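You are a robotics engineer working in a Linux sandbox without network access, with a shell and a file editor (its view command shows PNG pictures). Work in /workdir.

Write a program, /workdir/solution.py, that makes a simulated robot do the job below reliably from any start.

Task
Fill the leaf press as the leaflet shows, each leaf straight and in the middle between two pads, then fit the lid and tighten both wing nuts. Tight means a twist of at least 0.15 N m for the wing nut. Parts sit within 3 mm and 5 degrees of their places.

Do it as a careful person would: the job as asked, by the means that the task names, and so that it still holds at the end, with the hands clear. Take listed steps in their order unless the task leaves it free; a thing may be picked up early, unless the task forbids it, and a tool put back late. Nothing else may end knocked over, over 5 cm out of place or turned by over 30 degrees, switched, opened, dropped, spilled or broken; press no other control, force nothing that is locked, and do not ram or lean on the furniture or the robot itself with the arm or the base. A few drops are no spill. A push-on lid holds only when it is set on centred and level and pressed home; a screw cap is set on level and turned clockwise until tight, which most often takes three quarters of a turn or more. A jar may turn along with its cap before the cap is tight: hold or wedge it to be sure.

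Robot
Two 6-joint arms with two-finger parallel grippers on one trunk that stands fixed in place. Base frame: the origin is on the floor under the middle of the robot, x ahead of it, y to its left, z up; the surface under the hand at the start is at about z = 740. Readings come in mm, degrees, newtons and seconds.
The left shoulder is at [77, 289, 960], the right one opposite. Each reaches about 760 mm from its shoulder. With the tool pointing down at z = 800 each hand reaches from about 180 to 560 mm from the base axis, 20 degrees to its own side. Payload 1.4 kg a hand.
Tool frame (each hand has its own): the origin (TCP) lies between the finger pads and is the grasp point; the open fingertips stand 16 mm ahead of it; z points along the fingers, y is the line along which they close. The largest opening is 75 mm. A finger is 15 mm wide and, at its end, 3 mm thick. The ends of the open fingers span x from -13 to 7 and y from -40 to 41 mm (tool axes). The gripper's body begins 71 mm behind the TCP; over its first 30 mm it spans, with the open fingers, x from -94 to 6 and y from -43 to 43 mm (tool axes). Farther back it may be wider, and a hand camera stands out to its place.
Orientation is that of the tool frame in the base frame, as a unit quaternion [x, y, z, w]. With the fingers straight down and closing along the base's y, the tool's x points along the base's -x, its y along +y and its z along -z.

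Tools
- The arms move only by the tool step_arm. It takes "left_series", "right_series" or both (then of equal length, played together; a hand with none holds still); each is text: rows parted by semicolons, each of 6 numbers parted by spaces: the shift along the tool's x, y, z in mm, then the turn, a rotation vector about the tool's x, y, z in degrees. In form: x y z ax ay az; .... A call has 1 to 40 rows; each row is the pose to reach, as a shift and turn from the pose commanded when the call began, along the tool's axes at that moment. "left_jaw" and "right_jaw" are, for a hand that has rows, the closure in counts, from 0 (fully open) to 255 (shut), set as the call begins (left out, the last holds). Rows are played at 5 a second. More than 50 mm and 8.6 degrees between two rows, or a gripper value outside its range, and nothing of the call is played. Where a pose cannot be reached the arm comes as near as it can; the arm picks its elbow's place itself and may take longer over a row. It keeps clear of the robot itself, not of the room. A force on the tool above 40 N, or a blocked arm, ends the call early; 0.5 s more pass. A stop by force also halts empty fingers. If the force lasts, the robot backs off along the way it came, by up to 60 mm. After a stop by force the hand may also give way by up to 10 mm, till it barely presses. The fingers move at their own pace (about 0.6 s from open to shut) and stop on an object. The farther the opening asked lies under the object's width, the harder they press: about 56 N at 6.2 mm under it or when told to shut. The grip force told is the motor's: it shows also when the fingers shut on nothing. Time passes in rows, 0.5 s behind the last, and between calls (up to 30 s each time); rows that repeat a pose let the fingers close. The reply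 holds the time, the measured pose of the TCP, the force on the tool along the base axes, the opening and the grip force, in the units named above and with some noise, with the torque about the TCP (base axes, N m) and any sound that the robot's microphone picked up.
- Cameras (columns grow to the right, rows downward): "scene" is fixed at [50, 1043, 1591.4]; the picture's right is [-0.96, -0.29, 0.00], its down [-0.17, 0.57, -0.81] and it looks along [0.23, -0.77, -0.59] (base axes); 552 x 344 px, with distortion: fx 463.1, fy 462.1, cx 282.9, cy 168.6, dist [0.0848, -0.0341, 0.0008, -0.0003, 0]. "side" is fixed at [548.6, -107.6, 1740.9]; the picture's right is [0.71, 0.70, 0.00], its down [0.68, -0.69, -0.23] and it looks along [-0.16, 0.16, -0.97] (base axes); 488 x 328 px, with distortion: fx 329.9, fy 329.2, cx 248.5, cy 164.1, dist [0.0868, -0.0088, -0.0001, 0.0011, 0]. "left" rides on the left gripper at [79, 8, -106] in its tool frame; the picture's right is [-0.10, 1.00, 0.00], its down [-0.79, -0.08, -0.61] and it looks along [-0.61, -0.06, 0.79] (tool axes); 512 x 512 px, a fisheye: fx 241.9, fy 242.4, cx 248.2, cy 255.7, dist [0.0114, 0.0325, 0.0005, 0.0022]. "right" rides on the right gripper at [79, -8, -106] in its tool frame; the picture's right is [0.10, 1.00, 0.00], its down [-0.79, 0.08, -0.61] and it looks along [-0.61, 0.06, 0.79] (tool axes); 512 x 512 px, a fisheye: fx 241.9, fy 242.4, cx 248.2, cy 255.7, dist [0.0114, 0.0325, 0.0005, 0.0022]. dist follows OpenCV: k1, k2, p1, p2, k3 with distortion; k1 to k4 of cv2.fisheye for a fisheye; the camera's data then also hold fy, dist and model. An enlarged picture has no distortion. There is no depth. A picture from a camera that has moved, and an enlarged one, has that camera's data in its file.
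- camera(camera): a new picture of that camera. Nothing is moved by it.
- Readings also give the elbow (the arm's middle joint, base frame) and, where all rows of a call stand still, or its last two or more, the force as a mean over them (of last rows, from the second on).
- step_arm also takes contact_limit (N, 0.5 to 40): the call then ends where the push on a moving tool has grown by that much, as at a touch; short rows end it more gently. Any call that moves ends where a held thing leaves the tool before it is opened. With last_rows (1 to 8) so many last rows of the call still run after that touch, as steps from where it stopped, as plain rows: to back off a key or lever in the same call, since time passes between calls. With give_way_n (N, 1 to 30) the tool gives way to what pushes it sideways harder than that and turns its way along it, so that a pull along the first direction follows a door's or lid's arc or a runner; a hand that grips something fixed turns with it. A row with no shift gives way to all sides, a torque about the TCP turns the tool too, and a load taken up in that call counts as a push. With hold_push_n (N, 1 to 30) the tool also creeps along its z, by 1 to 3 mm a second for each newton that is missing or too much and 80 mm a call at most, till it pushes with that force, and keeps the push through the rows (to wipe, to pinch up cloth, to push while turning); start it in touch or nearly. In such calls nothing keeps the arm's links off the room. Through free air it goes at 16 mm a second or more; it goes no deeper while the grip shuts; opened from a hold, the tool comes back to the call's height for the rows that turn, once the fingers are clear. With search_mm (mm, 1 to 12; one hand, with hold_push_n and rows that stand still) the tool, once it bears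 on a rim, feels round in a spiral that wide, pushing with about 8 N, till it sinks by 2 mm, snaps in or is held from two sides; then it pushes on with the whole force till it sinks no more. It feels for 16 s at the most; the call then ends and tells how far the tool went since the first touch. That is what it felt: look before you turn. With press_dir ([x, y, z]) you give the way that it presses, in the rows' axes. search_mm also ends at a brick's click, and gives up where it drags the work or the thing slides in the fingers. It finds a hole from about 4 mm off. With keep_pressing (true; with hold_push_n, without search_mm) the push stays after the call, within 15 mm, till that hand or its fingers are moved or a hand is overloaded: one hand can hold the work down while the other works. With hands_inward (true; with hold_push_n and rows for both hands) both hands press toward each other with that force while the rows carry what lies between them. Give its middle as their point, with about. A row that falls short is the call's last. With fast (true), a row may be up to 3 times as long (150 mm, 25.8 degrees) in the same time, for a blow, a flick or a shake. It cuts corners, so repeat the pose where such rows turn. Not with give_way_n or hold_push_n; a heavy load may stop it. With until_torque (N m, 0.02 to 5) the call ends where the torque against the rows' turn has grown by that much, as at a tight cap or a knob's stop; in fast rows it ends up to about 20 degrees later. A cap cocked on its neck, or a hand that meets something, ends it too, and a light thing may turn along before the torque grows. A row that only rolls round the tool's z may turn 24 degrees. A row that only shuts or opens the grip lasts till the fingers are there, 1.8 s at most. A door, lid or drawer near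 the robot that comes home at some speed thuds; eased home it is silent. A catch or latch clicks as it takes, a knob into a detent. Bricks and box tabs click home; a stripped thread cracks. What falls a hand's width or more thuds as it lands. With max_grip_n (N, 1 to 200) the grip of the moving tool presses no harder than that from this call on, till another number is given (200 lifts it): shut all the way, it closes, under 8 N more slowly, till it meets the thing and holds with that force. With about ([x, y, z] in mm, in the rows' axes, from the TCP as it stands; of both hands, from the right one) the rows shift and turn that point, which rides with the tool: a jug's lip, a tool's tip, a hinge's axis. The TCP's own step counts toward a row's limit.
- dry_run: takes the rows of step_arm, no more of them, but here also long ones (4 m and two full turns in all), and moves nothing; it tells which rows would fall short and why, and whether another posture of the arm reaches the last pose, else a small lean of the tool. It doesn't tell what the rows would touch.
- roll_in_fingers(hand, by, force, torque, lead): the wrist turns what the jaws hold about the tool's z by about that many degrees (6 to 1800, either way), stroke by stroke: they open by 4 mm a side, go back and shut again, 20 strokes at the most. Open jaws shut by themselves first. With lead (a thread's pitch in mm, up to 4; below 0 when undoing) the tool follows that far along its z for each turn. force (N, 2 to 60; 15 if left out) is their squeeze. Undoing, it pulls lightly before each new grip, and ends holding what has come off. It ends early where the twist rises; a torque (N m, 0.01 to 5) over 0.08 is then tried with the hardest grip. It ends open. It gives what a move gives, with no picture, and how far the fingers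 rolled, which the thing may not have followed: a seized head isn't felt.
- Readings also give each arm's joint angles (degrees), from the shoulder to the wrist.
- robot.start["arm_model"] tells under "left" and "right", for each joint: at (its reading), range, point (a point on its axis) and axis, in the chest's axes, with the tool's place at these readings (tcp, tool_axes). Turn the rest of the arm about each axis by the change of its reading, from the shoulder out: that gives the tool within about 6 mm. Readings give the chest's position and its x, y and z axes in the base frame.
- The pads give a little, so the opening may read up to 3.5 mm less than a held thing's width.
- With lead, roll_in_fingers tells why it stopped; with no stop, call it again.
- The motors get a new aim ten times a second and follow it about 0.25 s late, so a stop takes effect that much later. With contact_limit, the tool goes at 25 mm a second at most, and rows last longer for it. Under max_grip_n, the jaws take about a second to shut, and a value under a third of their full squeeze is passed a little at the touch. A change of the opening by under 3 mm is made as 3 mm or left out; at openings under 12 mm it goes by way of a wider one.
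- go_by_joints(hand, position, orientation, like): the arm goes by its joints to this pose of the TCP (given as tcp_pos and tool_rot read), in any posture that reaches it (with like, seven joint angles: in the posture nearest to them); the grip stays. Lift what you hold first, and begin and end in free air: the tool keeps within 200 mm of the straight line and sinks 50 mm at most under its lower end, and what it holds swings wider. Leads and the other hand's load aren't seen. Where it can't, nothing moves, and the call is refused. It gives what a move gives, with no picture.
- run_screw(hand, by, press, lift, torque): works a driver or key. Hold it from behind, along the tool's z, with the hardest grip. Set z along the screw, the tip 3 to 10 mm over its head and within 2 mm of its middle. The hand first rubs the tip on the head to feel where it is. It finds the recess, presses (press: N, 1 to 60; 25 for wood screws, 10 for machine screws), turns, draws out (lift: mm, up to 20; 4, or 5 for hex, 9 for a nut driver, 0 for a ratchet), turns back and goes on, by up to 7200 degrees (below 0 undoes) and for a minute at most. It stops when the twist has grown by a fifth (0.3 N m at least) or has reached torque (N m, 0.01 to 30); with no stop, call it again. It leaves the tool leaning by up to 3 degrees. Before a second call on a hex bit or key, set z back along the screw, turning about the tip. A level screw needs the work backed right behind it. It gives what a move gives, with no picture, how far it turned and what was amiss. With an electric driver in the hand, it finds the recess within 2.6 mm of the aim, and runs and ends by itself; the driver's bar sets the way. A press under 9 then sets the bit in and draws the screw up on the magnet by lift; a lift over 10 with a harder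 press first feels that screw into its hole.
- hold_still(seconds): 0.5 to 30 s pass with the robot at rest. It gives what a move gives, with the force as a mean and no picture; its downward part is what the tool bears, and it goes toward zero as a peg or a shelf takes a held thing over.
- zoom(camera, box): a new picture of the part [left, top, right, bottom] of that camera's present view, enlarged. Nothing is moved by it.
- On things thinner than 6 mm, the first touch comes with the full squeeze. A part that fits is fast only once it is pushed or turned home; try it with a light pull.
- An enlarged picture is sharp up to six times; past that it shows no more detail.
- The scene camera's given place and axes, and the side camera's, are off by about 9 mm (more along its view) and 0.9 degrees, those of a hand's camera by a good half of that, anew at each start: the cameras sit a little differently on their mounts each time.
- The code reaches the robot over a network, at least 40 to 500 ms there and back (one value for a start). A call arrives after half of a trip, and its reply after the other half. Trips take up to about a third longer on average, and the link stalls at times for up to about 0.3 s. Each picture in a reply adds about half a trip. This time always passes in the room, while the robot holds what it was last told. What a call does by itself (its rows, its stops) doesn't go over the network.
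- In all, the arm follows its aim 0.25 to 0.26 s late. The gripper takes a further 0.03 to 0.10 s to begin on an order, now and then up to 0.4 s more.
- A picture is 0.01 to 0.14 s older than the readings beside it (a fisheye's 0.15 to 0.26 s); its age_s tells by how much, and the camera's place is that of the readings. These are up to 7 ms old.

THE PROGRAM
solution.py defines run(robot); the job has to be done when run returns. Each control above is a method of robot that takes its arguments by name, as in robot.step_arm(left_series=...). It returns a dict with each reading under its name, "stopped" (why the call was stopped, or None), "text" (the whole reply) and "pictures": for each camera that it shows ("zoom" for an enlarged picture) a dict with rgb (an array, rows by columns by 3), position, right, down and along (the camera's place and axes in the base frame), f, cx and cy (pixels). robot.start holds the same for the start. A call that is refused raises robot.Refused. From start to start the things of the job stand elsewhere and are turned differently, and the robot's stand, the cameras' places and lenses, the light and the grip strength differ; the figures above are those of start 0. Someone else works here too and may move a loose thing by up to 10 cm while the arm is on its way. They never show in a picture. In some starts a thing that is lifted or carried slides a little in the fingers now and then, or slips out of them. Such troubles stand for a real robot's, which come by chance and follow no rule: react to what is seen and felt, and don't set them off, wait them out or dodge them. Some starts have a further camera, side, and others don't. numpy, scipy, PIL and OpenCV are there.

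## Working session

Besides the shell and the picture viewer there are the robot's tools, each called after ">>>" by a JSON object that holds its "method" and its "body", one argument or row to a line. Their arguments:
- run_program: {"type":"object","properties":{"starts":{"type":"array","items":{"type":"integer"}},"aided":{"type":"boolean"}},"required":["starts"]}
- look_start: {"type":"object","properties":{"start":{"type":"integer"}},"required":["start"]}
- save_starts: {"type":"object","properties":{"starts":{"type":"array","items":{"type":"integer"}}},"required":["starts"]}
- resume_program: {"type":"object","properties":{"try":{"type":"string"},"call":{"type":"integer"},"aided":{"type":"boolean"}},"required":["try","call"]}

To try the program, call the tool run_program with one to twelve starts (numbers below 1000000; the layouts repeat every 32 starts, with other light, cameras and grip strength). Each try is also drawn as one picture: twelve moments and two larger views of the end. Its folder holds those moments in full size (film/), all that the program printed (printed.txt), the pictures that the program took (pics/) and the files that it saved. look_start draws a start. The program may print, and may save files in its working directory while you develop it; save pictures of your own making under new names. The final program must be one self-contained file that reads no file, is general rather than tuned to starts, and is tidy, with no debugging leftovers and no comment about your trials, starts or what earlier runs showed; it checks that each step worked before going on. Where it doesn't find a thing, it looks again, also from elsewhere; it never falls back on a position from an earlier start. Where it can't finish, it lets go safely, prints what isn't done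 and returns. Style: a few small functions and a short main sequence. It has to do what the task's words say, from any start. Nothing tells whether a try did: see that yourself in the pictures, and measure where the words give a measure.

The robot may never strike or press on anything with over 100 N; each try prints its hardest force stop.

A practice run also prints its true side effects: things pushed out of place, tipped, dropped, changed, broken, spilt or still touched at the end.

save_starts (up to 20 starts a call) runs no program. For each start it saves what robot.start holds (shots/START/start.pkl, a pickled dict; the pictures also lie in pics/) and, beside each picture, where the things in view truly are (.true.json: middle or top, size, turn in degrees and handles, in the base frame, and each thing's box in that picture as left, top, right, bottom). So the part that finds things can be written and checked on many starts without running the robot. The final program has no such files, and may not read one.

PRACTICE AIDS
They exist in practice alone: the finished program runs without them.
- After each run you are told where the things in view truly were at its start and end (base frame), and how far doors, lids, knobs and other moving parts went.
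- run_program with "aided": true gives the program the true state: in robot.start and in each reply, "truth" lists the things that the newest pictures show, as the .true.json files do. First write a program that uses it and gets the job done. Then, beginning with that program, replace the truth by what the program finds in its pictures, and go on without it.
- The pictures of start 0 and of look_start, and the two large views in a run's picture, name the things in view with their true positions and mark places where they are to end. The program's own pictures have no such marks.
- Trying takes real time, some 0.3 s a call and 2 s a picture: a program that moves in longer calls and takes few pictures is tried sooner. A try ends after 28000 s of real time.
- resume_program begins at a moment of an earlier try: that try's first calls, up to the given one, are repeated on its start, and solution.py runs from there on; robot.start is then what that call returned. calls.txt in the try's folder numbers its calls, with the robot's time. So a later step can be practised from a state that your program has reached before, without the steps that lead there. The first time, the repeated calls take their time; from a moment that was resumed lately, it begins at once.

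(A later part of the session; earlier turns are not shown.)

```bash
cd /workdir && cat src/f_layers.py
```

```text
# ---------------------------------------------------------------- carrying flat parts

LOW_CRUISE = 28
"""How far a part is lifted to clear the rests and the nuts."""
LEAF_PLAY = 2.4
"""How far off the middle a leaf may lie before it is taken up again."""


def grasps(kind, exact):
    """Ways to hold a flat part by its long edges, in its own frame; exact ones show all of it to the camera."""
    places = (0, -10, 10) if exact else (0, -10, 10, -45, 45, -62, 62, -70, 70)
    if kind.is_leaf:
        places = [STATIONS[np.argmax(BLADES[kind.shape.material])]]
    tilts = (0, 10, 20, -10, -20) if exact else (0, 10, 20, 30, 38, 45, 48, -10, -20)
    for along, tilt in sorted(product(places, tilts), key=lambda way: 2 * abs(way[0]) + abs(way[1])):
        for flip in (0, 180):
            yield tips_at(along, 0, -kind.depth, flip, tilt)


def opening(kind):
    return kind.width + (12 if kind.is_leaf else 16)


def off_the_floor(cell, kind, pose, grasp):
    """The grasp, raised as far as the fingertips need. A leaf that lies flat on something needs them to touch it."""
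    floor = lowest(pose, kind.corners * [1, 1, 0])
    if kind is BASE:
        floor -= FEET
    elif floor > TABLE + REST / 2 and not covered(cell.press, HALF_LENGTH, HALF_WIDTH)[cells_of(pose[:3, 3])]:
        floor -= REST
    depth = floor + (-1.5 if kind.is_leaf else 0.7) - lowest(pose @ grasp, fingertips(opening(kind)))
    return shift(z=max(depth, 0)) @ grasp


def plan_move(cell, kind, pose, goals, into_press=False):
    """An arm, a grasp and the first of the goals to which they can bring the part, or None."""
    here = cell.chart.heights(None if kind is BASE or apart(pose, cell.press) < 30 else cell.press)
    there = cell.chart.heights() if into_press else here
    lift = shift(z=BOLT_TOP + 2 - cell.filling if into_press else LOW_CRUISE - 10)
    holds = [off_the_floor(cell, kind, pose, grasp) for grasp in grasps(kind, into_press)]
    arms, spare = cell.by_distance(pose[:3, 3]), 7 * (1 + cell.misses % 4)
    for group in ([arm] for arm in arms) if into_press else [arms]:
        ways = [(arm, grasp) for grasp, arm in product(holds, group)
                if clears(pose @ grasp, here) and arm.can_grasp(pose @ grasp, spare)]
        for goal, (arm, grasp) in product(goals, ways):
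            if clears(goal @ grasp, there) and arm.reaches(goal @ grasp) and arm.can_grasp(lift @ goal @ grasp, 12):
                return arm, grasp, goal
    return None


def pick(cell, arm, kind, pose, grasp):
    """Takes hold of a part that was seen at this pose. Returns its pose in the hand, or None if it lies elsewhere."""
    cell.use(arm).travel(arm.over(pose @ grasp, 50), opening(kind))
    if kind is BASE:
        seen = None if cell.sight_press(arm) is None else cell.press
    else:
        seen = cell.sight(arm, kind, pose, known=True)
    if seen is None or apart(seen, pose) > 25 or abs(wrap(yaw_of(seen) - yaw_of(pose))) > 12:
        return None
    hand = seen @ off_the_floor(cell, kind, seen, grasp)
    if not arm.reaches(hand, shift(z=6) @ hand, room=0.6):
        cell.misses += 1
        return None
    cell.misses = 0
    arm.settle(hand, within=1.2, tries=2)
    blocked = arm.pose[2, 3] - hand[2, 3]
    if blocked > 3:
        arm.settle(shift(z=blocked - 1.5) @ hand, tries=1)
    held = inv(arm.pose) @ seen
    arm.take(kind.squeeze, carry(held, kind.shape.points))
    if not kind.width - 7 < arm.width < kind.width + 3:
        raise Trouble(f"the {kind.name} is not between the fingers")
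    return held


def set_down(arm, hand, width, lift=LOW_CRUISE):
    """Carries what the hand holds low over the table to this pose of the hand, and lets go."""
    arm.travel(arm.over(hand, 14), height=hand[2, 3] + lift)
    arm.slide(hand, step=5)
    arm.release(width)
    arm.rise(45)


def raking_path(arm, kind, pose, along, behind, tilt):
    """The hands that set the fingertips behind a part's far edge, draw it toward the arm and leave it."""
    side = np.sign(pose[:2, 1] @ (pose[:2, 3] - arm.pivots[0, :2]))
    edge = level(*carry(pose, [along, side * HALF_WIDTH, kind.thickness]), yaw_of(pose) + side * 90)
    room = edge[2, 3] - min(lowest(pose, kind.corners), TABLE)
    depth = min(8, max(room - 1, 3)) if behind > 0 else 6
    way = 40 if along else np.clip(arm.distance(pose[:3, 3]) - 460, 40, 95)
    path = (behind, 5), (behind, -depth), (min(behind, 0) - way, -depth), (min(behind, 0) - way + 6, 12)
    move = edge @ shift(-0.4 * way if along else -way) @ inv(edge)
    return [edge @ tips_at(x + 4, 0, z, 0, tilt) for x, z in path], move


def rake(cell, kind, pose):
    """Draws a part nearer with the fingertips, the lid by its nearer end. Returns about where it then is."""
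    heights = cell.chart.heights(cell.press)
    for behind, arm, tilt in product((14, 9, -12), cell.by_distance(pose[:3, 3]), (30, 38, 44, 48)):
        along = min((-55, 55), key=lambda x: arm.distance(carry(pose, [x, 0, 0]))) if kind is LID else 0
        path = raking_path(arm, kind, pose, along, behind, tilt)[0]
        if clears(path[1], heights) and arm.reaches(*path):
            cell.use(arm).travel(arm.over(path[0], 25), OPEN)
            seen = cell.sight(arm, kind, pose, known=True)
            if seen is None or apart(seen, pose) > 20:
                return seen
            path, move = raking_path(arm, kind, seen, along, behind, tilt)
            if arm.reaches(*path, room=0.6):
                for hand in path:
                    arm.slide(hand, step=6, width=20 if along else OPEN)
                return move @ seen
    raise Trouble(f"the {kind.name} lies out of reach")


def spare_places(cell, kind, pose):
    """Bare places on the table for a loose part, the handiest first."""
    places = cell.chart.places(HALF_LENGTH, HALF_WIDTH, range(0, 180, 30), cell.press)
    reach = np.min([norm(places[:, :2] - arm.pivots[0, :2], axis=1) for arm in cell.arms], axis=0)
    cramped = np.maximum(110 - norm(places[:, :2] - cell.press[:2, 3], axis=1), 0)
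    cost = (2 * np.maximum(abs(reach - 380) - 50, 0) + 0.2 * norm(places[:, :2] - pose[:2, 3], axis=1)
            + 2 * cramped - 3 * np.minimum(places[:, 3], 35))
    return [level(x, y, TABLE, yaw + flip) for x, y, yaw, _ in places[np.argsort(cost)[:40]] for flip in (0, 180)]


def move_aside(cell, kind, pose):
    """Brings a part to where it is in nobody's way and easy to take. Returns about where it then is."""
    plan = None if kind.is_leaf else plan_move(cell, kind, pose, spare_places(cell, kind, pose))
    if plan is None:
        return rake(cell, kind, pose)
    arm, grasp, goal = plan
    held = pick(cell, arm, kind, pose, grasp)
    if held is None:
        return None
    arm.rise(LOW_CRUISE + 10)
    set_down(arm, goal @ inv(arm.measure_load(kind.shape, held)), OPEN, lift=75)
    return goal


def free_the_leaves(cell):
    """Moves the lid aside if it lies on a leaf or too close to one."""
    lid = None
    for _ in range(4):
        lid = cell.lid = cell.locate(LID, lid)
        arm = cell.use(cell.nearest_arm(lid[:3, 3]))
        arm.face(lid[:3, 3], 130)
        rgb, valid = from_above(arm.look(), REST + LEAF)
        leaves = np.any([colour_mask(colour, rgb) for colour in BLADES], axis=0) & valid
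        leaves = cv2.morphologyEx(leaves.astype(np.uint8), cv2.MORPH_OPEN, disc(5)) > 0
        if not (leaves & covered(flattened(lid), HALF_LENGTH + 16, HALF_WIDTH + 16)).any():
            return
        lid = move_aside(cell, LID, lid)
    raise Trouble("the lid cannot be moved off the leaves")


# ---------------------------------------------------------------- filling the press

def places_in_press(cell, kind):
    """Both ways round in which a layer can lie; leaves point the same way if they can."""
    return [cell.press @ turn(z=flip) @ shift(z=cell.filling) for flip in (cell.leaf_flip, 180 - cell.leaf_flip)]


def aim_at_press(cell, arm, hand):
    """Measures the press with the empty hand nearly where it will hold the part. Returns whether it was there."""
    before, camera = cell.press, (inv(cell.press) @ hand @ arm.mount)[0, 3]
    slanted = min(abs(camera), BOLT_X - 30) if abs(camera) < BOLT_X else max(abs(camera), BOLT_X + 30)
    view = before @ shift(np.sign(camera) * slanted - camera) @ inv(before) @ hand
    view = view if arm.reaches(view, shift(z=8) @ view) else hand
    cell.use(arm).travel(shift(z=8) @ view, OPEN)
    arm.settle(view, tries=1)
    if cell.sight_press(arm) is None:
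        cell.find_press()
        return False
    return apart(cell.press, before) < 12


def fetch(cell, kind, hint):
    """Finds a part and lifts it. Returns the arm, the part's pose in the hand and which way round it will lie."""
    for _ in range(9):
        pose = hint = cell.locate(kind, hint)
        plan = plan_move(cell, kind, pose, places_in_press(cell, kind), into_press=True)
        if plan is None:
            hint = rake_or_move(cell, kind, pose)
            continue
        arm, grasp, goal = plan
        flip = abs(round(wrap(yaw_of(goal) - yaw_of(cell.press))))
        if kind.is_leaf or aim_at_press(cell, arm, shift(z=BOLT_TOP + 4 - cell.filling) @ goal @ grasp):
            held = pick(cell, arm, kind, pose, grasp)
            if held is not None:
                arm.rise(LOW_CRUISE)
                return arm, arm.measure_load(kind.shape, held), flip
    raise Trouble(f"the {kind.name} cannot be picked up")


def rake_or_move(cell, kind, pose):
    arm = cell.nearest_arm(pose[:3, 3])
    crosswise = abs(wrap(yaw_of(pose) - arm.bearing(pose[:3, 3]), 180)) > 50
    if kind is BLOTTER and crosswise and arm.distance(pose[:3, 3]) > 490:
        return rake(cell, kind, pose)
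    return move_aside(cell, kind, pose)


def look_past_load(cell, arm, held, flip):
    """Holds the part beside the press, so that the camera sees both bolts, and measures the press."""
    back = -np.sign((inv(held) @ arm.mount)[0, 3])
    for attempt in range(4):
        above = cell.press @ turn(z=flip) @ shift(z=BOLT_TOP + 12)
        sides = sorted((-1, 1), key=lambda side: abs(arm.distance(carry(above, [0, 80 * side, 0])) - 380))
        views = [above @ shift(back * x, side * y) @ inv(held) for x, y in ((30, 82), (0, 72)) for side in sides]
        views = [T for T in views if arm.reaches(T)]
        if not views:
            break
        view = views[attempt % len(views)]
        cell.use(arm).travel(view, height=view[2, 3] + 12)
        if cell.sight_press(arm) is not None:
            return
        cell.find_press()
    raise Trouble("the press cannot be measured")


def side_view_error(cell, arm, held, flip):
    """Checks that the press is still where the empty hand saw it, and tells how far off the look past the load is."""
    exact = cell.press
    look_past_load(cell, arm, held, flip)
    error = inv(cell.press) @ exact
    return error if norm(error[:2, 3]) < 4.5 and abs(yaw_of(error)) < 2 else np.eye(4)


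def low_over(kind, held, place, floor):
    """The hand that holds a part just over its place, with the fingertips off the layer beneath."""
    hand = place @ inv(held)
    return shift(z=3.5 + max(floor - lowest(hand, fingertips(kind.width)), 0)) @ hand


def thread_on(cell, arm, kind, held, flip):
    """Lowers a pad or the lid over both bolts, trying a little to each side if it stays on their tips."""
    error = side_view_error(cell, arm, held, flip)
    for x, y in ((0, 0), (0, 0), (0, 1.8), (0, -1.8), (1.8, 0), (-1.8, 0)):
        press = cell.press @ error @ turn(z=flip)
        tips = press @ shift(x, y, BOLT_TOP)
        arm.slide(tips @ shift(z=12) @ inv(held), step=20)
        held = arm.measure_load(kind.shape, held)
        arm.settle(tips @ shift(z=4) @ inv(held), within=0.6)
        arm.slide(tips @ shift(z=-7) @ inv(held), step=2)
        now = arm.measure_load(kind.shape, held)
        if carry(inv(tips) @ arm.pose @ now, [[-BOLT_X, 0, 0], [BOLT_X, 0, 0]])[:, 2].max() < -3.2:
            arm.slide(low_over(kind, now, press @ shift(z=cell.filling), press[2, 3] + cell.stack), step=4)
            return
        arm.rise(30)
        held = arm.measure_load(kind.shape, now)
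        look_past_load(cell, arm, held, flip)
    raise Trouble(f"the {kind.name} does not go over the bolts")


def lay_leaf(cell, arm, kind, held, flip):
    """Brings a leaf down over the middle of the top pad, which shows all round it."""
    def place():
        return cell.press @ turn(z=flip) @ shift(z=cell.filling)

    def low():
        return low_over(kind, held, place(), place()[2, 3])

    for _ in range(3):
        above = place() @ shift(z=BOLT_TOP + 12 - cell.filling) @ inv(held)
        cell.use(arm).travel(above, height=above[2, 3] + 12)
        view = cell.sight_press(arm)
        if view is not None:
            break
        look_past_load(cell, arm, held, flip)
    held = arm.measure_load(kind.shape, held, view=view)
    arm.slide(shift(z=6) @ low(), step=8)
    for attempt in range(9):
        view = cell.sight_press(arm)
        held = arm.measure_load(kind.shape, held, view=view)
        off = to_six(inv(place()) @ arm.pose @ held)
        if view is not None and attempt and norm(off[:2]) < 0.45 + 0.12 * attempt and abs(off[5]) < 1.2:
            return
        arm.settle(low(), within=0.45, tries=3)
    raise Trouble(f"the {kind.name} cannot be brought over the middle of the press")


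def misplaced(cell, arm, kind, flip):
    """Looks at the layer that was put down last. Returns None if it lies right, or else about where it is."""
    beneath = cell.layers[-1] if cell.layers else BASE
    cell.layers.append(kind)
    try:
        view = cell.sight_press(arm) or cell.check_press(arm)
    finally:
        cell.layers.pop()
    place = cell.press @ turn(z=flip) @ shift(z=cell.filling)
    if beneath.is_leaf:
        middle = view.cover([carry(place, 0.6 * beneath.corners)]) > view.blind
        return place if colour_mask(beneath.shape.material, view.rgb)[middle].sum() > 0.3 * middle.sum() else None
    spread, play = ((8, 8, 0.4, 0.5, 0.5, 8), LEAF_PLAY) if kind.is_leaf else ((8, 8, 4, 2, 2, 8), 6.0)
    found = best_fit(view, kind.shape, nearby(place, 5, 4), spread)
    off = to_six(inv(place) @ found.pose)
    if found.score > 0.7 and norm(off[:2]) < play and -4 < off[2] < 7 and norm(off[3:]) < 4:
        return None
    return found.pose


def add_layer(cell, kind):
    """Puts the next layer into the press and checks it."""
    hint, cell.lost = cell.lost, None
    for _ in range(4):
        arm, held, flip = fetch(cell, kind, hint)
        (lay_leaf if kind.is_leaf else thread_on)(cell, arm, kind, held, flip)
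        arm.let_fall(arm.width + 13, 55)
        hint = misplaced(cell, arm, kind, flip)
        if hint is None:
            cell.layers.append(kind)
            cell.leaf_flip = flip if kind.is_leaf else cell.leaf_flip
            return
    cell.lost = hint
    raise Trouble(f"the {kind.name} does not lie right")


def persist(step, cell, *details, tries=5):
    """Repeats a step, from empty hands, until it works."""
    for _ in range(tries - 1):
        try:
            return step(cell, *details)
        except Trouble as trouble:
            print(f"Trying again, because {trouble}.")
            empty_hands(cell)
    return step(cell, *details)


def empty_hands(cell):
    """Puts back whatever the hands hold and lifts them clear. Notes where a part has slipped out."""
    for arm in cell.arms:
        if arm.source is not None:
            cell.lost = level(*arm.pose[:2, 3], TABLE + REST, yaw_of(arm.pose))
        for _ in range(3):
            if arm.source is not None and arm.width > 2:
                with suppress(Trouble):
                    source = arm.source
                    set_down(cell.use(arm), shift(z=1) @ source, min(arm.width + 16, OPEN), lift=90)
                    cell.lost = level(*source[:2, 3], TABLE + REST, yaw_of(source))
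        if arm not in cell.parked:
            with suppress(Trouble):
                cell.let_go(arm)
                arm.release(min(arm.width + 16, OPEN))
                arm.rise(50)
```

```bash
cd /workdir && cat src/g_nuts.py src/z_main.py; cat dev/trace.py dev/mk.sh
```

```text
# ---------------------------------------------------------------- where the press stands

HUB_GRIP = 2.5
"""How far above a nut's underside the fingertips hold its hub."""
NUT_IN_HAND = (3, 1, 4, 1, 4, 3)
AROUND_WINGS = 54.0
PITCH, TIGHT = 1.0, 0.25
SNUG_TURNS = 5.0
"""How far the first nut is run down before the second follows, so that the lid stays level."""


def own_end(press, arm):
    """Where along the press the bolt on this arm's side stands."""
    return np.sign(press[1, 0]) * arm.sign * BOLT_X


def can_turn(arm, press, end):
    """Whether this arm can give a nut on that bolt more than half a turn."""
    tip = carry(press, [end, 0, BOLT_TOP])
    return arm.reaches(*[tips_at(*tip + 24 * UP, arm.bearing(tip) + yaw) for yaw in (100, 45, 0, -45, -90)])


def steadying_hand(press, arm, heights):
    """How this arm can hold its own end of the press, base and all, leaning away from the other end, or None."""
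    end = press @ turn(z=90 + 90 * np.sign(press[1, 0]) * arm.sign)
    for tilt in (48, 45, 42):
        hand = end @ tips_at(9 - HALF_LENGTH, 0, 1, 0, tilt)
        if clears(hand, heights) and arm.reaches(hand, shift(z=70) @ hand):
            return hand
    return None


def suits(cell, press):
    """Whether both arms reach the press, and each can turn the nut on its side while the other holds on."""
    full = cell.layers == LAYERS
    heights = cell.chart.heights() if full else np.full(AREA.shape[:2], TABLE)
    if abs(press[1, 0]) < 0.6 or not (full or all(arm.distance(press[:3, 3]) < 490 for arm in cell.arms)):
        return False
    return all(can_turn(arm, press, own_end(press, arm)) and steadying_hand(press, arm, heights) is not None
               for arm in cell.arms)


def press_places(cell):
    """Bare places for the press, the best first. It is best across the table and between the arms."""
    places = cell.chart.places(HALF_LENGTH, HALF_WIDTH, range(0, 180, 10))
    ends = BOLT_X * np.c_[np.cos(np.radians(places[:, 2])), np.sin(np.radians(places[:, 2]))]
    bolts, middles = ([norm(places[:, :2] + share * arm.sign * ends - arm.pivots[0, :2], axis=1) for arm in cell.arms]
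                      for share in (1, 0))
    common = 0.05 * norm(places[:, :2] - cell.press[:2, 3], axis=1) - 2.5 * np.minimum(places[:, 3], 45)
    common += np.maximum(np.max(middles, axis=0) - 440, 0) + np.maximum(270 - places[:, 0], 0)
    across = np.maximum(abs(np.array(bolts) - 350) - 70, 0).sum(0) + np.maximum(abs(places[:, 2] - 90) - 15, 0)
    best = [level(x, y, TABLE + FEET, yaw) for x, y, yaw, _ in places[np.argsort(common + across)[:40]]]
    best = [T for T in best if suits(cell, T)][:8]
    if cell.layers != LAYERS:
        best += [level(x, y, TABLE + FEET, yaw) for x, y, yaw, _ in places[np.argsort(common)[:8]]]
    return best


def place_press(cell):
    """Moves the press, if need be, to where both arms can work on it."""
    if suits(cell, cell.press):
        return
    cell.survey()
    cell.check_press(cell.nearest_arm(cell.press[:3, 3]))
    plan = plan_move(cell, BASE, cell.press, [T @ turn(z=flip) for T in press_places(cell) for flip in (0, 180)])
    if plan is None:
        raise Trouble("there is no room for the press within reach of both hands")
    arm, grasp, goal = plan
    held = pick(cell, arm, BASE, cell.press, grasp)
    if held is None:
        raise Trouble("the press has been moved")
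    set_down(arm, shift(z=0.5) @ goal @ inv(held), OPEN)
    cell.press = goal
    cell.check_press(arm)
    if apart(cell.press, goal) > 10:
        raise Trouble("the press is not where it was put")


# ---------------------------------------------------------------- loose nuts

def sight_nut(cell, arm, place, margin=25):
    """Looks closely at a loose nut that may be at this place. Returns its pose or None."""
    hiding = [cylinder(end, 22, FULL, BOLT_TOP + 22) for end in cell.nuts]
    if place[2] < TABLE + FULL / 2:
        hiding.append(box(HALF_LENGTH + 2, HALF_WIDTH + 2, 0, FULL))
    view = arm.look_closely(place + box(20, 20, 0, 20), margin, [carry(cell.press, piece) for piece in hiding])
    found = fit_nut(view, place)
    on_bolt = min(apart(found.pose, cell.press @ shift(end)) for end in ENDS) < 5
    return found.pose if found.score > 0.75 and not on_bolt else None


def middle_of(nut):
    """The place under a nut on what bears it, which is the table or the lid."""
    x, y, z = carry(nut, [0, 0, 10])
    return np.array([x, y, TABLE if z < TABLE + 35 else TABLE + FEET + FULL])


def nut_candidates(cell, hint):
    """Places on the table and the lid where a loose nut may lie, each with an arm that sees it and a margin."""
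    if hint is not None:
        arm = cell.use(cell.nearest_arm(hint))
        arm.face(hint, 110)
        yield arm, hint, 35
    for side in (0, 1):
        for arm, view in cell.lookouts(side):
            for place in spot_nuts(view, cell.press):
                yield arm, place, 25
        arm = cell.nearest_arm(cell.press[:3, 3])
        cell.check_press(arm)
        for x in (-40, 0, 40):
            yield arm, carry(cell.press, [x, 0, FULL]), 35


def locate_nut(cell, hint):
    for arm, place, margin in nut_candidates(cell, hint):
        nut = sight_nut(cell, arm, place, margin)
        if nut is not None:
            return nut
    raise Trouble("no loose wing nut is to be seen")


def is_upright(nut):
    return tilt_of(nut) < 20


def nut_hand(nut, heading, tilt):
    """The hand that takes a loose nut, with the lowest corner of its fingertips beside the nut's middle."""
    x, y, _ = carry(nut, [0, 0, 13])
    z = lowest(nut, NUT.points) + (HUB_GRIP if is_upright(nut) else 0.6)
    ahead = 5.75 * np.cos(np.radians(tilt)) * np.clip(tilt / 30, -1, 1)
    return level(x, y, z, heading) @ tips_at(ahead, 0, 0, 0, tilt)


def can_take(arm, hand, heights):
    return clears(hand, heights) and arm.can_grasp(hand)


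def hub_grasps(nut, arms, heights):
    """Those of these arms, each with a heading, that can take a standing nut from straight above."""
    ways = product(arms, (yaw_of(nut), yaw_of(nut) + 180)) if is_upright(nut) else ()
    return [(arm, heading) for arm, heading in ways if can_take(arm, nut_hand(nut, heading, 0), heights)]


def uprighting_grasps(nut):
    """Heading and tilt of a hand that holds a lying nut by its wing tips, and the tilt that stands it up."""
    top = np.degrees(np.arctan2(nut[1, 2], nut[0, 2]))
    return [] if is_upright(nut) else [(top + 180, 47, -40), (top + 180, 47, -37), (top, -30, 56), (top, -30, 53)]


def plain_grasps(nut):
    """The same for a hand that only carries a nut."""
    return [(yaw_of(nut) + skew + quarter, tilt, tilt)
            for skew in (0, -22, 22, 45) for tilt in (0, 20, 35, 47) for quarter in (0, 180, 90, 270)]


def nut_plans(cell, nut, turners):
    """Ways to take a nut, the best first: arm, heading, tilt and the hand that puts it down again, if it has to.

    A nut is put down where one of the arms that are to turn it is nearer to taking it by its hub.
    """
    heights = cell.chart.heights(cell.press)
    for arm, heading in hub_grasps(nut, turners, heights):
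        yield arm, heading, 0, None
    places = cell.chart.places(15, 15, [0], cell.press)
    reach = np.min([abs(norm(places[:, :2] - arm.pivots[0, :2], axis=1) - 380) for arm in turners], axis=0)
    cost = np.maximum(reach, 50) + 0.15 * norm(places[:, :2] - nut[:2, 3], axis=1) - 3 * np.minimum(places[:, 3], 40)
    places = places[np.argsort(cost)][:400, :2]
    places = places[np.sort(np.unique(places // 40, axis=0, return_index=True)[1])]
    for (heading, tilt, put_tilt), arm in product(uprighting_grasps(nut) + plain_grasps(nut), cell.arms):
        hand = nut_hand(nut, heading, tilt)
        if not can_take(arm, hand, heights):
            continue
        for place, yaw in product(places, (0, -40, 40, -75, 75, -100, 100)):
            put = hand_at(*place, TABLE, arm.bearing(place) + yaw, put_tilt)
            put = shift(z=TABLE - 1.5 - lowest(put @ inv(hand) @ nut, NUT.points)) @ put
            then = put @ inv(hand) @ nut
            if tilt != put_tilt:
                then = level(*then[:2, 3], TABLE, yaw_of(then))
            if can_take(arm, put, heights) and is_handy(cell, then, turners, heights):
                yield arm, heading, tilt, put
                break


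def is_handy(cell, nut, turners, heights):
    if is_upright(nut):
        return bool(hub_grasps(nut, turners, heights))
    return any(can_take(arm, nut_hand(nut, heading, tilt), heights)
               for (heading, tilt, _), arm in product(uprighting_grasps(nut)[:1], cell.arms))


def grip_nut(cell, arm, nut, heading, tilt, width):
    """Takes a nut that was seen at this pose. Returns its pose in the hand, or None if it has been moved."""
    cell.use(arm).travel(arm.over(nut_hand(nut, heading, tilt), 40), width)
    seen = sight_nut(cell, arm, middle_of(nut))
    if seen is None or is_upright(seen) != is_upright(nut):
        return None
    turned = wrap(yaw_of(seen) - yaw_of(nut), 180 if is_upright(nut) else 360)
    if norm(middle_of(seen) - middle_of(nut)) > 18 or abs(turned) > 10:
        return None
    arm.settle(nut_hand(seen, heading + turned, tilt), within=0.8, tries=3)
    held = inv(arm.pose) @ seen
    arm.take(30, carry(held, NUT.points))
    arm.rise(30)
    if arm.width < 4:
        raise Trouble("the wing nut is not between the fingers")
    return held


def fetch_nut(cell, turners):
    """Takes a nut upright by its hub with one of these arms. Returns that arm and the nut's pose in its hand.

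    Each way of taking it gets two chances before the next best one is tried.
    """
    hint = None
    for _ in range(9):
        nut = locate_nut(cell, hint)
        plans, hint = list(islice(nut_plans(cell, nut, turners), cell.misses // 2 + 1)), middle_of(nut)
        if not plans:
            raise Trouble("a wing nut lies where it cannot be taken")
        arm, heading, tilt, put = plans[-1]
        cell.misses += 1
        held = grip_nut(cell, arm, nut, heading, tilt, 32 if put is None else AROUND_WINGS)
        if held is None:
            continue
        cell.misses = 0
        if put is None:
            return arm, arm.measure_load(NUT, held, spread=NUT_IN_HAND)
        arm.travel(arm.over(put, 12))
        arm.settle(put, tries=1)
        arm.release(arm.width + 16)
        arm.rise(40)
        hint = middle_of(put @ held)
    raise Trouble("no wing nut can be taken by its hub")


# ---------------------------------------------------------------- nuts on the bolts

def turn_about(arm, point, degrees, sink=0.0, step=7.0, **options):
    """Turns the hand about the upright line through a point. Returns why it stopped, or None."""
    start, q, postures = arm.pose, arm.q, []
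    for share in np.linspace(0, 1, int(abs(degrees) / step) + 2)[1:]:
        q = arm.solve(shift(*point) @ level(0, 0, -sink * share, degrees * share) @ shift(*-point) @ start, q, 0.3)
        if q is None:
            raise Trouble(f"the {arm.side} hand cannot turn the nut")
        postures.append(q)
    arm.aim = arm.q
    return arm.play(postures + postures[-1:], **options)


def sight_upright_nut(arm, place, yaw=0.0):
    """The pose of a nut that should be on its bolt near this place."""
    found = fit_nut(arm.look_closely(place + box(20, 20, 0, 20), margin=16), place, yaw)
    if found.score < 0.7 or tilt_of(found.pose) > 7 or norm(found.pose[:2, 3] - place[:2]) > 20:
        raise Trouble("a wing nut is not on its bolt")
    return flattened(found.pose, 6 * UP)


def start_nut(cell, arm, held, end):
    """Sets the nut in the hand on a bolt, gives it a first half turn and lets go."""
    def hand(height):
        tip = carry(cell.press, [end, 0, BOLT_TOP + height])
        return level(*tip, arm.bearing(tip) + 92 + yaw_of(DOWN @ held)) @ inv(held)

    for attempt in range(4):
        before = cell.press
        cell.use(arm).travel(hand(24) @ shift(-20), height=CRUISE + 20)
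        arm.settle(hand(16) @ shift(-20), tries=1)
        if cell.sight_press(arm) is None:
            cell.find_press()
        elif apart(cell.press, before) < 10:
            break
        if attempt == 3 or not can_turn(arm, cell.press, end):
            raise Trouble("the press has been moved")
    held = arm.measure_load(NUT, held, spread=NUT_IN_HAND)
    arm.slide(hand(10))
    arm.settle(hand(3), within=0.6)
    arm.slide(hand(-4), step=1.5)
    turn_about(arm, hand(0)[:3, 3], -184, sink=1.5)
    arm.release(AROUND_WINGS)
    arm.rise(32)


def nut_place(cell, end):
    """Where the nut on this bolt should be after the turns that it has made."""
    return carry(cell.press, [end, 0, max(BOLT_TOP - 2 - PITCH * cell.nuts[end], FULL - 3)])


def check_nut(cell, arm, end):
    """Makes sure that a nut stands on this bolt. A doubt is settled from other sides."""
    for yaw in (-80, 0, 70):
        cell.use(arm).face(carry(cell.press, [0.6 * end, 0, FULL]), 75, yaw)
        if cell.sight_press(arm) is None:
            cell.check_press(arm)
        place = nut_place(cell, end)
        with suppress(Trouble):
            if norm(sight_upright_nut(arm, place)[:3, 3] - place) < 9:
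                return
    del cell.nuts[end]
    raise Trouble("a wing nut did not stay on its bolt")


def add_nuts(cell):
    """Fetches one nut after the other and starts each on a bare bolt."""
    while len(cell.nuts) < len(ENDS):
        place_press(cell)
        ways = [(arm, end) for end, arm in product(ENDS, cell.arms)
                if end not in cell.nuts and can_turn(arm, cell.press, end)]
        arm, held = fetch_nut(cell, [arm for arm, _ in ways])
        end = max((end for turner, end in ways if turner is arm), key=lambda end: end * own_end(cell.press, arm))
        start_nut(cell, arm, held, end)
        cell.nuts[end] = 0.0
        check_nut(cell, arm, end)


def steady(cell, arm):
    """Holds the press by this arm's end. If the other hand holds it, that lets go only then."""
    if cell.steadying is not cell.other(arm):
        cell.use(arm)
    for _ in range(3):
        hand = steadying_hand(cell.press, arm, cell.chart.heights())
        if hand is None:
            break
        grasp = inv(cell.press) @ hand
        arm.travel(shift(z=70) @ hand, OPEN, height=CRUISE + 35)
        far_part = shift(-np.sign(grasp[0, 3]) * 30)
        found = cell.fit_stack(arm, hidden=[carry(cell.press @ far_part, box(60, 45, FULL, FULL + 1))])[1]
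        if found.score < 0.5 or apart(found.pose, cell.press) > 20:
            cell.check_press(arm)
            continue
        hand = flattened(found.pose, np.array([grasp[0, 3], 0, FULL])) @ grasp
        arm.slide(shift(z=6) @ hand)
        arm.settle(hand, within=1.0, tries=2)
        arm.grip(20)
        if abs(arm.width - 55) < 4:
            cell.let_go(cell.other(arm))
            cell.steadying, cell.parked = arm, set()
            return
        arm.release()
        arm.rise(70)
    raise Trouble("the press cannot be held")


def stroke_start(arm, nut):
    """The hand that takes a nut on its bolt with as much clockwise travel as it can, and that travel."""
    bearing = arm.bearing(nut[:3, 3])
    start = min(wrap(yaw_of(nut) - bearing - 28, 180) + 28, 104)
    return tips_at(*nut[:3, 3] + (HUB_GRIP + 0.8) * UP, bearing + start), start + 94


def stroke(cell, arm, end, nut):
    """Grips the nut's hub and turns it by up to half a turn. Returns about where it then is, or None if it is tight."""
    bearing = arm.bearing(nut[:3, 3])
    swing = wrap(yaw_of(stroke_start(arm, nut)[0] @ DOWN) - bearing) - wrap(yaw_of(arm.pose @ DOWN) - bearing)
    turn_about(arm, nut[:3, 3], swing, step=16, fast=True)
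    nut = sight_upright_nut(arm, nut[:3, 3], yaw_of(nut))
    hand, travel = stroke_start(arm, nut)
    arm.settle(hand, within=2.0, tries=2)
    arm.grip(45)
    if abs(arm.width - 2 * HUB_RADIUS) > 4:
        raise Trouble("the fingers are not on the wing nut's hub")
    held, stops = inv(arm.pose) @ nut, 0
    while travel > 15 and stops < 2:
        before = yaw_of(arm.pose)
        stopped = turn_about(arm, nut[:3, 3], -travel, PITCH * travel / 360, until_torque=TIGHT)
        turned = (before - yaw_of(arm.pose) + 30) % 360 - 30
        cell.nuts[end] += turned / 360
        if stopped and "torque" not in stopped:
            raise Trouble(f"the {arm.side} hand was stopped as it turned a nut: {stopped}")
        travel, stops = travel - turned if stopped else 0, (stops if turned < 25 else 0) + bool(stopped)
    nut = flattened(arm.pose @ held)
    arm.release(AROUND_WINGS)
    return None if stops == 2 else nut


def screw_down(cell, arm, end, turns):
    """Turns the nut at one end until it has made so many turns or is tight, while the other hand holds the press."""
    steady(cell, cell.other(arm))
    place = nut_place(cell, end)
    arm.travel(tips_at(*place + 32 * UP, arm.bearing(place)), AROUND_WINGS, height=CRUISE + 20)
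    nut = sight_upright_nut(arm, place)
    for _ in range(28):
        nut = stroke(cell, arm, end, nut)
        if nut is None or cell.nuts[end] > turns:
            return arm.rise(40)
    raise Trouble("a wing nut does not get tight")


def tighten(cell, end, turns=np.inf):
    """Screws a nut down. If that fails because it has come off, the next try begins by putting it on again."""
    add_nuts(cell)
    place_press(cell)
    arm = next(arm for arm in cell.arms if own_end(cell.press, arm) == end)
    try:
        screw_down(cell, arm, end, turns)
    except Trouble:
        empty_hands(cell)
        check_nut(cell, arm, end)
        raise


def fill_and_close(cell):
    for arm in cell.arms:
        persist(Cell.align_camera, cell, arm)
    persist(Cell.find_press, cell, tries=2)
    persist(Cell.calibrate, cell, 4)
    persist(Cell.survey, cell)
    persist(place_press, cell)
    persist(Cell.calibrate, cell, 6)
    persist(free_the_leaves, cell)
    for kind in LAYERS:
        persist(add_layer, cell, kind)
    persist(add_nuts, cell, tries=8)
    first, second = cell.nuts
    persist(tighten, cell, first, SNUG_TURNS)
    persist(tighten, cell, second)
    persist(tighten, cell, first)


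def run(robot):
    cell = Cell(robot)
    try:
        fill_and_close(cell)
    except Trouble as trouble:
        print(f"Not done, because {trouble}.")
        empty_hands(cell)
    for arm in sorted(cell.arms, key=lambda arm: arm is cell.steadying):
        with suppress(Trouble):
            cell.park(arm)

import pickle,time,sys,re
np.set_printoptions(suppress=True,linewidth=190,precision=2)
NOW=[0.0,0]
def P(T): return 'None' if T is None else '(%.1f %.1f %.1f y%.1f t%.1f)'%(*T[:3,3],yaw_of(T),tilt_of(T))
_print=print
def log(*a):
    with open('log.txt','a') as f: _print('[%.0f p%d]'%tuple(NOW),*a,file=f)
def print(*a): log(*a); _print('[%.0f]'%NOW[0],' '.join(map(str,a))[:110])
def after(owner,name,report):
    f=owner[name] if isinstance(owner,dict) else getattr(owner,name)
    def g(*a,**k):
        try: r=f(*a,**k)
        except Trouble as e:
            if not getattr(e,'told',0): log('TROUBLE in',name,':',e); e.told=1
            raise
        s=report(r,*a,**k)
        if s: log(name,s)
        return r
    g.__name__=name
    owner.__setitem__(name,g) if isinstance(owner,dict) else setattr(owner,name,g)
LAST=[None,0,0]
def _bf(r,view,shape,guesses,spread,*a,**k):
    if not k.get('keep') and (LAST[0] is None or LAST[1]!=NOW[1] or LAST[2] is not shape or r.score>LAST[0].score): LAST[:]=r,NOW[1],shape
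    with open('fits.pkl','ab') as f: pickle.dump(dict(n=NOW[1],lens={k:v for k,v in view.lens.items() if k!='rgb'},camera=view.camera,blind=np.packbits(view.blind),shape=vars(shape),guess=guesses[0],spread=spread,pose=r.pose,matched=r.matched,score=r.score),f)
after(globals(),'best_fit',_bf)
def _note(r,arm,reply,*a):
    NOW[0]=reply['t']
    if reply.get('stopped'): return arm.side+' STOP '+reply['stopped'][:150]
    x=[l[:200] for l in reply.get('text','').split('\n') if re.search('sound|heard|microphone|note|thud|click|crack',l)]
    if x: return str(x)
after(Arm,'note',_note)
def _pic(r,*a,**k): NOW[1]+=1
after(Arm,'look',_pic); after(Arm,'look_closely',_pic)
def sc(): f=LAST[0]; return 's%.2f r%.2f post%.2f hole%.2f'%(f.score,f.roughness,f.share('post'),f.share('hole'))
after(Cell,'sight',lambda r,c,arm,kind,g,*a,**k:f'{arm.side} {kind.name} {P(g)} -> {P(r)} {sc()}')
BL=[None]
def _fb(r,view,top,h,ends):
    BL[0]=r; _bf(r,view,Shape("pad",posts=bolts(h,ends)),[r.pose],None,keep=1)
after(globals(),'fit_bolts',_fb)
def _sp(r,c,arm,*a,**k):
    b,BL[0]=BL[0],None
    return f'{arm.side} {"MISSED" if r is None else P(c.press)} top{P(LAST[0].pose)} s{LAST[0].score:.2f} '+('post%.2f'%LAST[0].share('post') if b is None else 'bolts %.2f tip%.2f off%s'%(b.score,b.share('tip'),to_six(inv(b.pose)@LAST[0].pose)[[0,1,2,5]].round(1)))
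after(Cell,'sight_press',_sp)
after(Arm,'find_fingers',lambda r,arm:f'{arm.side} {to_six(r.pose)} {r.score:.2f}')
after(Arm,'measure_load',lambda r,arm,shape,g,*a,**k:f'{to_six(inv(g)@r)} w{arm.width} {sc()}')
G=globals()
after(G,'plan_move',lambda r,c,kind,pose,goals,*a,**k:f'{kind.name} {P(pose)} '+('NONE' if r is None else f'{r[0].side} at{r[1][0,3]:.0f} tilt{np.degrees(np.arctan2(r[1][0,2],-r[1][2,2])):.0f} -> {P(r[2])}'))
after(G,'pick',lambda r,c,arm,kind,*a:f'{kind.name} '+('MOVED' if r is None else f'w{arm.width}'))
after(G,'rake',lambda r,c,kind,pose:f'{kind.name} {P(pose)} -> {P(r)}')
after(G,'misplaced',lambda r,c,arm,kind,flip,**k:f'{kind.name} {"OK" if r is None else "BAD"} {to_six(inv(c.press@turn(z=flip)@shift(z=c.filling))@LAST[0].pose)} {sc()}')
for n in ('thread_on','add_nuts','screw_down','look_past_load','place_press','fetch','steady','start_nut','fetch_nut','empty_hands'): after(G,n,lambda r,*a,**k:None)
after(G,'sight_nut',lambda r,c,arm,p,*a,**k:f'{arm.side} {p[:2]} -> {P(r)}')
after(G,'sight_upright_nut',lambda r,arm,p,*a:f'{arm.side} {P(r)} off {(r[:3,3]-p).round(1)} s{LAST[0].score:.2f}')
after(Cell,'fit_stack',lambda r,c,arm,*a,**k:f'{arm.side} {P(LAST[0].pose)} s{LAST[0].score:.2f}' if k else None)
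after(Arm,'travel',lambda r,arm,T,*a,**k:f'{arm.side} off {(arm.pose[:3,3]-T[:3,3]).round(1)} q{arm.q.round()}' if norm(arm.pose[:3,3]-T[:3,3])>8 else None)
after(G,'check_nut',lambda r,c,arm,e:f'{arm.side} {e} OK')
after(G,'side_view_error',lambda r,*a:str(to_six(r)[[0,1,2,5]].round(1)))
after(G,'stroke',lambda r,c,arm,e,n:f'{arm.side} turns {c.nuts[e]:.2f} {"TIGHT" if r is None else P(r)}')
after(G,'lay_leaf',lambda r,c,arm,kind,held,flip:f'before release {to_six(inv(c.press@turn(z=flip)@shift(z=c.filling))@LAST[0].pose).round(1)}')
after(G,'grip_nut',lambda r,c,arm,nut,h,t,*a,**k:f'{arm.side} rel{wrap(h-yaw_of(nut)):.0f} tilt{t} '+('MOVED' if r is None else f'w{arm.width}'))
after(G,'turn_about',lambda r,arm,p,deg,*a,**k:f'{arm.side} {deg:.0f} yaw{yaw_of(arm.pose@DOWN):.0f} F{arm.force} M{arm.moment} w{arm.width}' if deg<0 else None)

CALLS=[0]
def count_calls(robot):
    class R:
        start=robot.start; Refused=robot.Refused
        def __getattr__(s,n):
            f=getattr(robot,n)
            def g(*a,**k):
                r=f(*a,**k); CALLS[0]+=1; R.last=r
                if 'truth' in r and r['truth']: R.truth=r['truth']
                return r
            return g
    return R()
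def freeze(cell):
    K=[BASE,LID,BLOTTER,RED,YELLOW,GREEN]
    d=dict(vars(cell)); arms=cell.arms
    st=dict(arms=[{k:v for k,v in vars(a).items() if k not in('robot','reply','lens')} for a in arms],marks=cell.calibration.marks,
        sightings=[(arms.index(s[0]),*s[1:]) for s in cell.calibration.sightings],bare=np.packbits(cell.chart.bare),steep=(cell.chart.steepness*100).astype(np.uint8),
        layers=[K.index(k) for k in cell.layers],parked=[arms.index(a) for a in cell.parked],steadying=None if cell.steadying is None else arms.index(cell.steadying),
        rest={k:v for k,v in d.items() if k not in('arms','left','right','calibration','chart','layers','parked','steadying')},now=list(NOW),calls=CALLS[0])
    return st
def thaw(robot,st):
    K=[BASE,LID,BLOTTER,RED,YELLOW,GREEN]
    cell=Cell.__new__(Cell); arms=[]
    for d in st['arms']:
        a=Arm.__new__(Arm); vars(a).update(d); a.robot=robot; arms.append(a); a.lens=robot.camera(camera=a.side)['pictures'][a.side]; NOW[1]+=1
    cell.arms=cell.left,cell.right=tuple(arms); cell.calibration=Calibration(cell.arms); cell.calibration.marks=st['marks']
    cell.calibration.sightings=[(arms[s[0]],*s[1:]) for s in st['sightings']]; cell.chart=Chart()
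    cell.chart.bare=np.unpackbits(st['bare'])[:cell.chart.bare.size].reshape(cell.chart.bare.shape)>0; cell.chart.steepness=st['steep']/100
    cell.layers=[K[i] for i in st['layers']]; cell.parked={arms[i] for i in st['parked']}; cell.steadying=None if st['steadying'] is None else arms[st['steadying']]
    cell.misses=0; cell.lost=None; vars(cell).update(st['rest']); CALLS[0]+=st['calls']; return cell
def show_truth(cell,names=('press','pad','leaf','lid','nut')):
    R=cell.left.robot
    if 'truth' not in R.start or not cell.layers: return
    r=R.camera(camera='scene'); NOW[1]+=1
    ts=[t for t in r['truth'] if norm(np.array(t['centre'][:2])-cell.press[:2,3])<100]
    b=[t for t in ts if t['name']=='press base']
    if not b: return
    B=level(*b[0]['centre'],b[0]['yaw']); s='base %s y%.0f |'%(b[0]['centre'][:2],b[0]['yaw'])
    for t in sorted(ts,key=lambda t:t['centre'][2]):
        if t is not b[0] and any(n in t['name'] for n in names):
            x,y,_=carry(inv(B),t['centre']); s+=' %s(%.1f %.1f %.0f y%.0f%s)'%({'blotting':'p','press':'LID'}.get(t['name'].split()[0],t['name'][:3].upper()),x,y,t['centre'][2],wrap(t['yaw']-b[0]['yaw'],180),' t%.0f'%t['tilt'] if t.get('tilt') else '')
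    log('  T',s)
after(G,'stroke',lambda r,c,*a:show_truth(c))
after(G,'steady',lambda r,c,*a:show_truth(c))
def _persist(r,step,cell,*a,**k):
    show_truth(cell)
    pickle.dump(freeze(cell),open('state_%d.pkl'%CALLS[0],'wb')); return f'== DONE {step.__name__} {getattr(a[0],"name","") if a else ""} call {CALLS[0]} cpu {time.process_time():.0f}'
after(G,'persist',_persist)
_init=Cell.__init__
Cell.__init__=lambda s,robot:_init(s,count_calls(robot))
#!/bin/bash
cd /workdir; cat src/[a-y]_*.py "$@" > solution.py; python3 -m py_compile solution.py && rm -rf __pycache__
```

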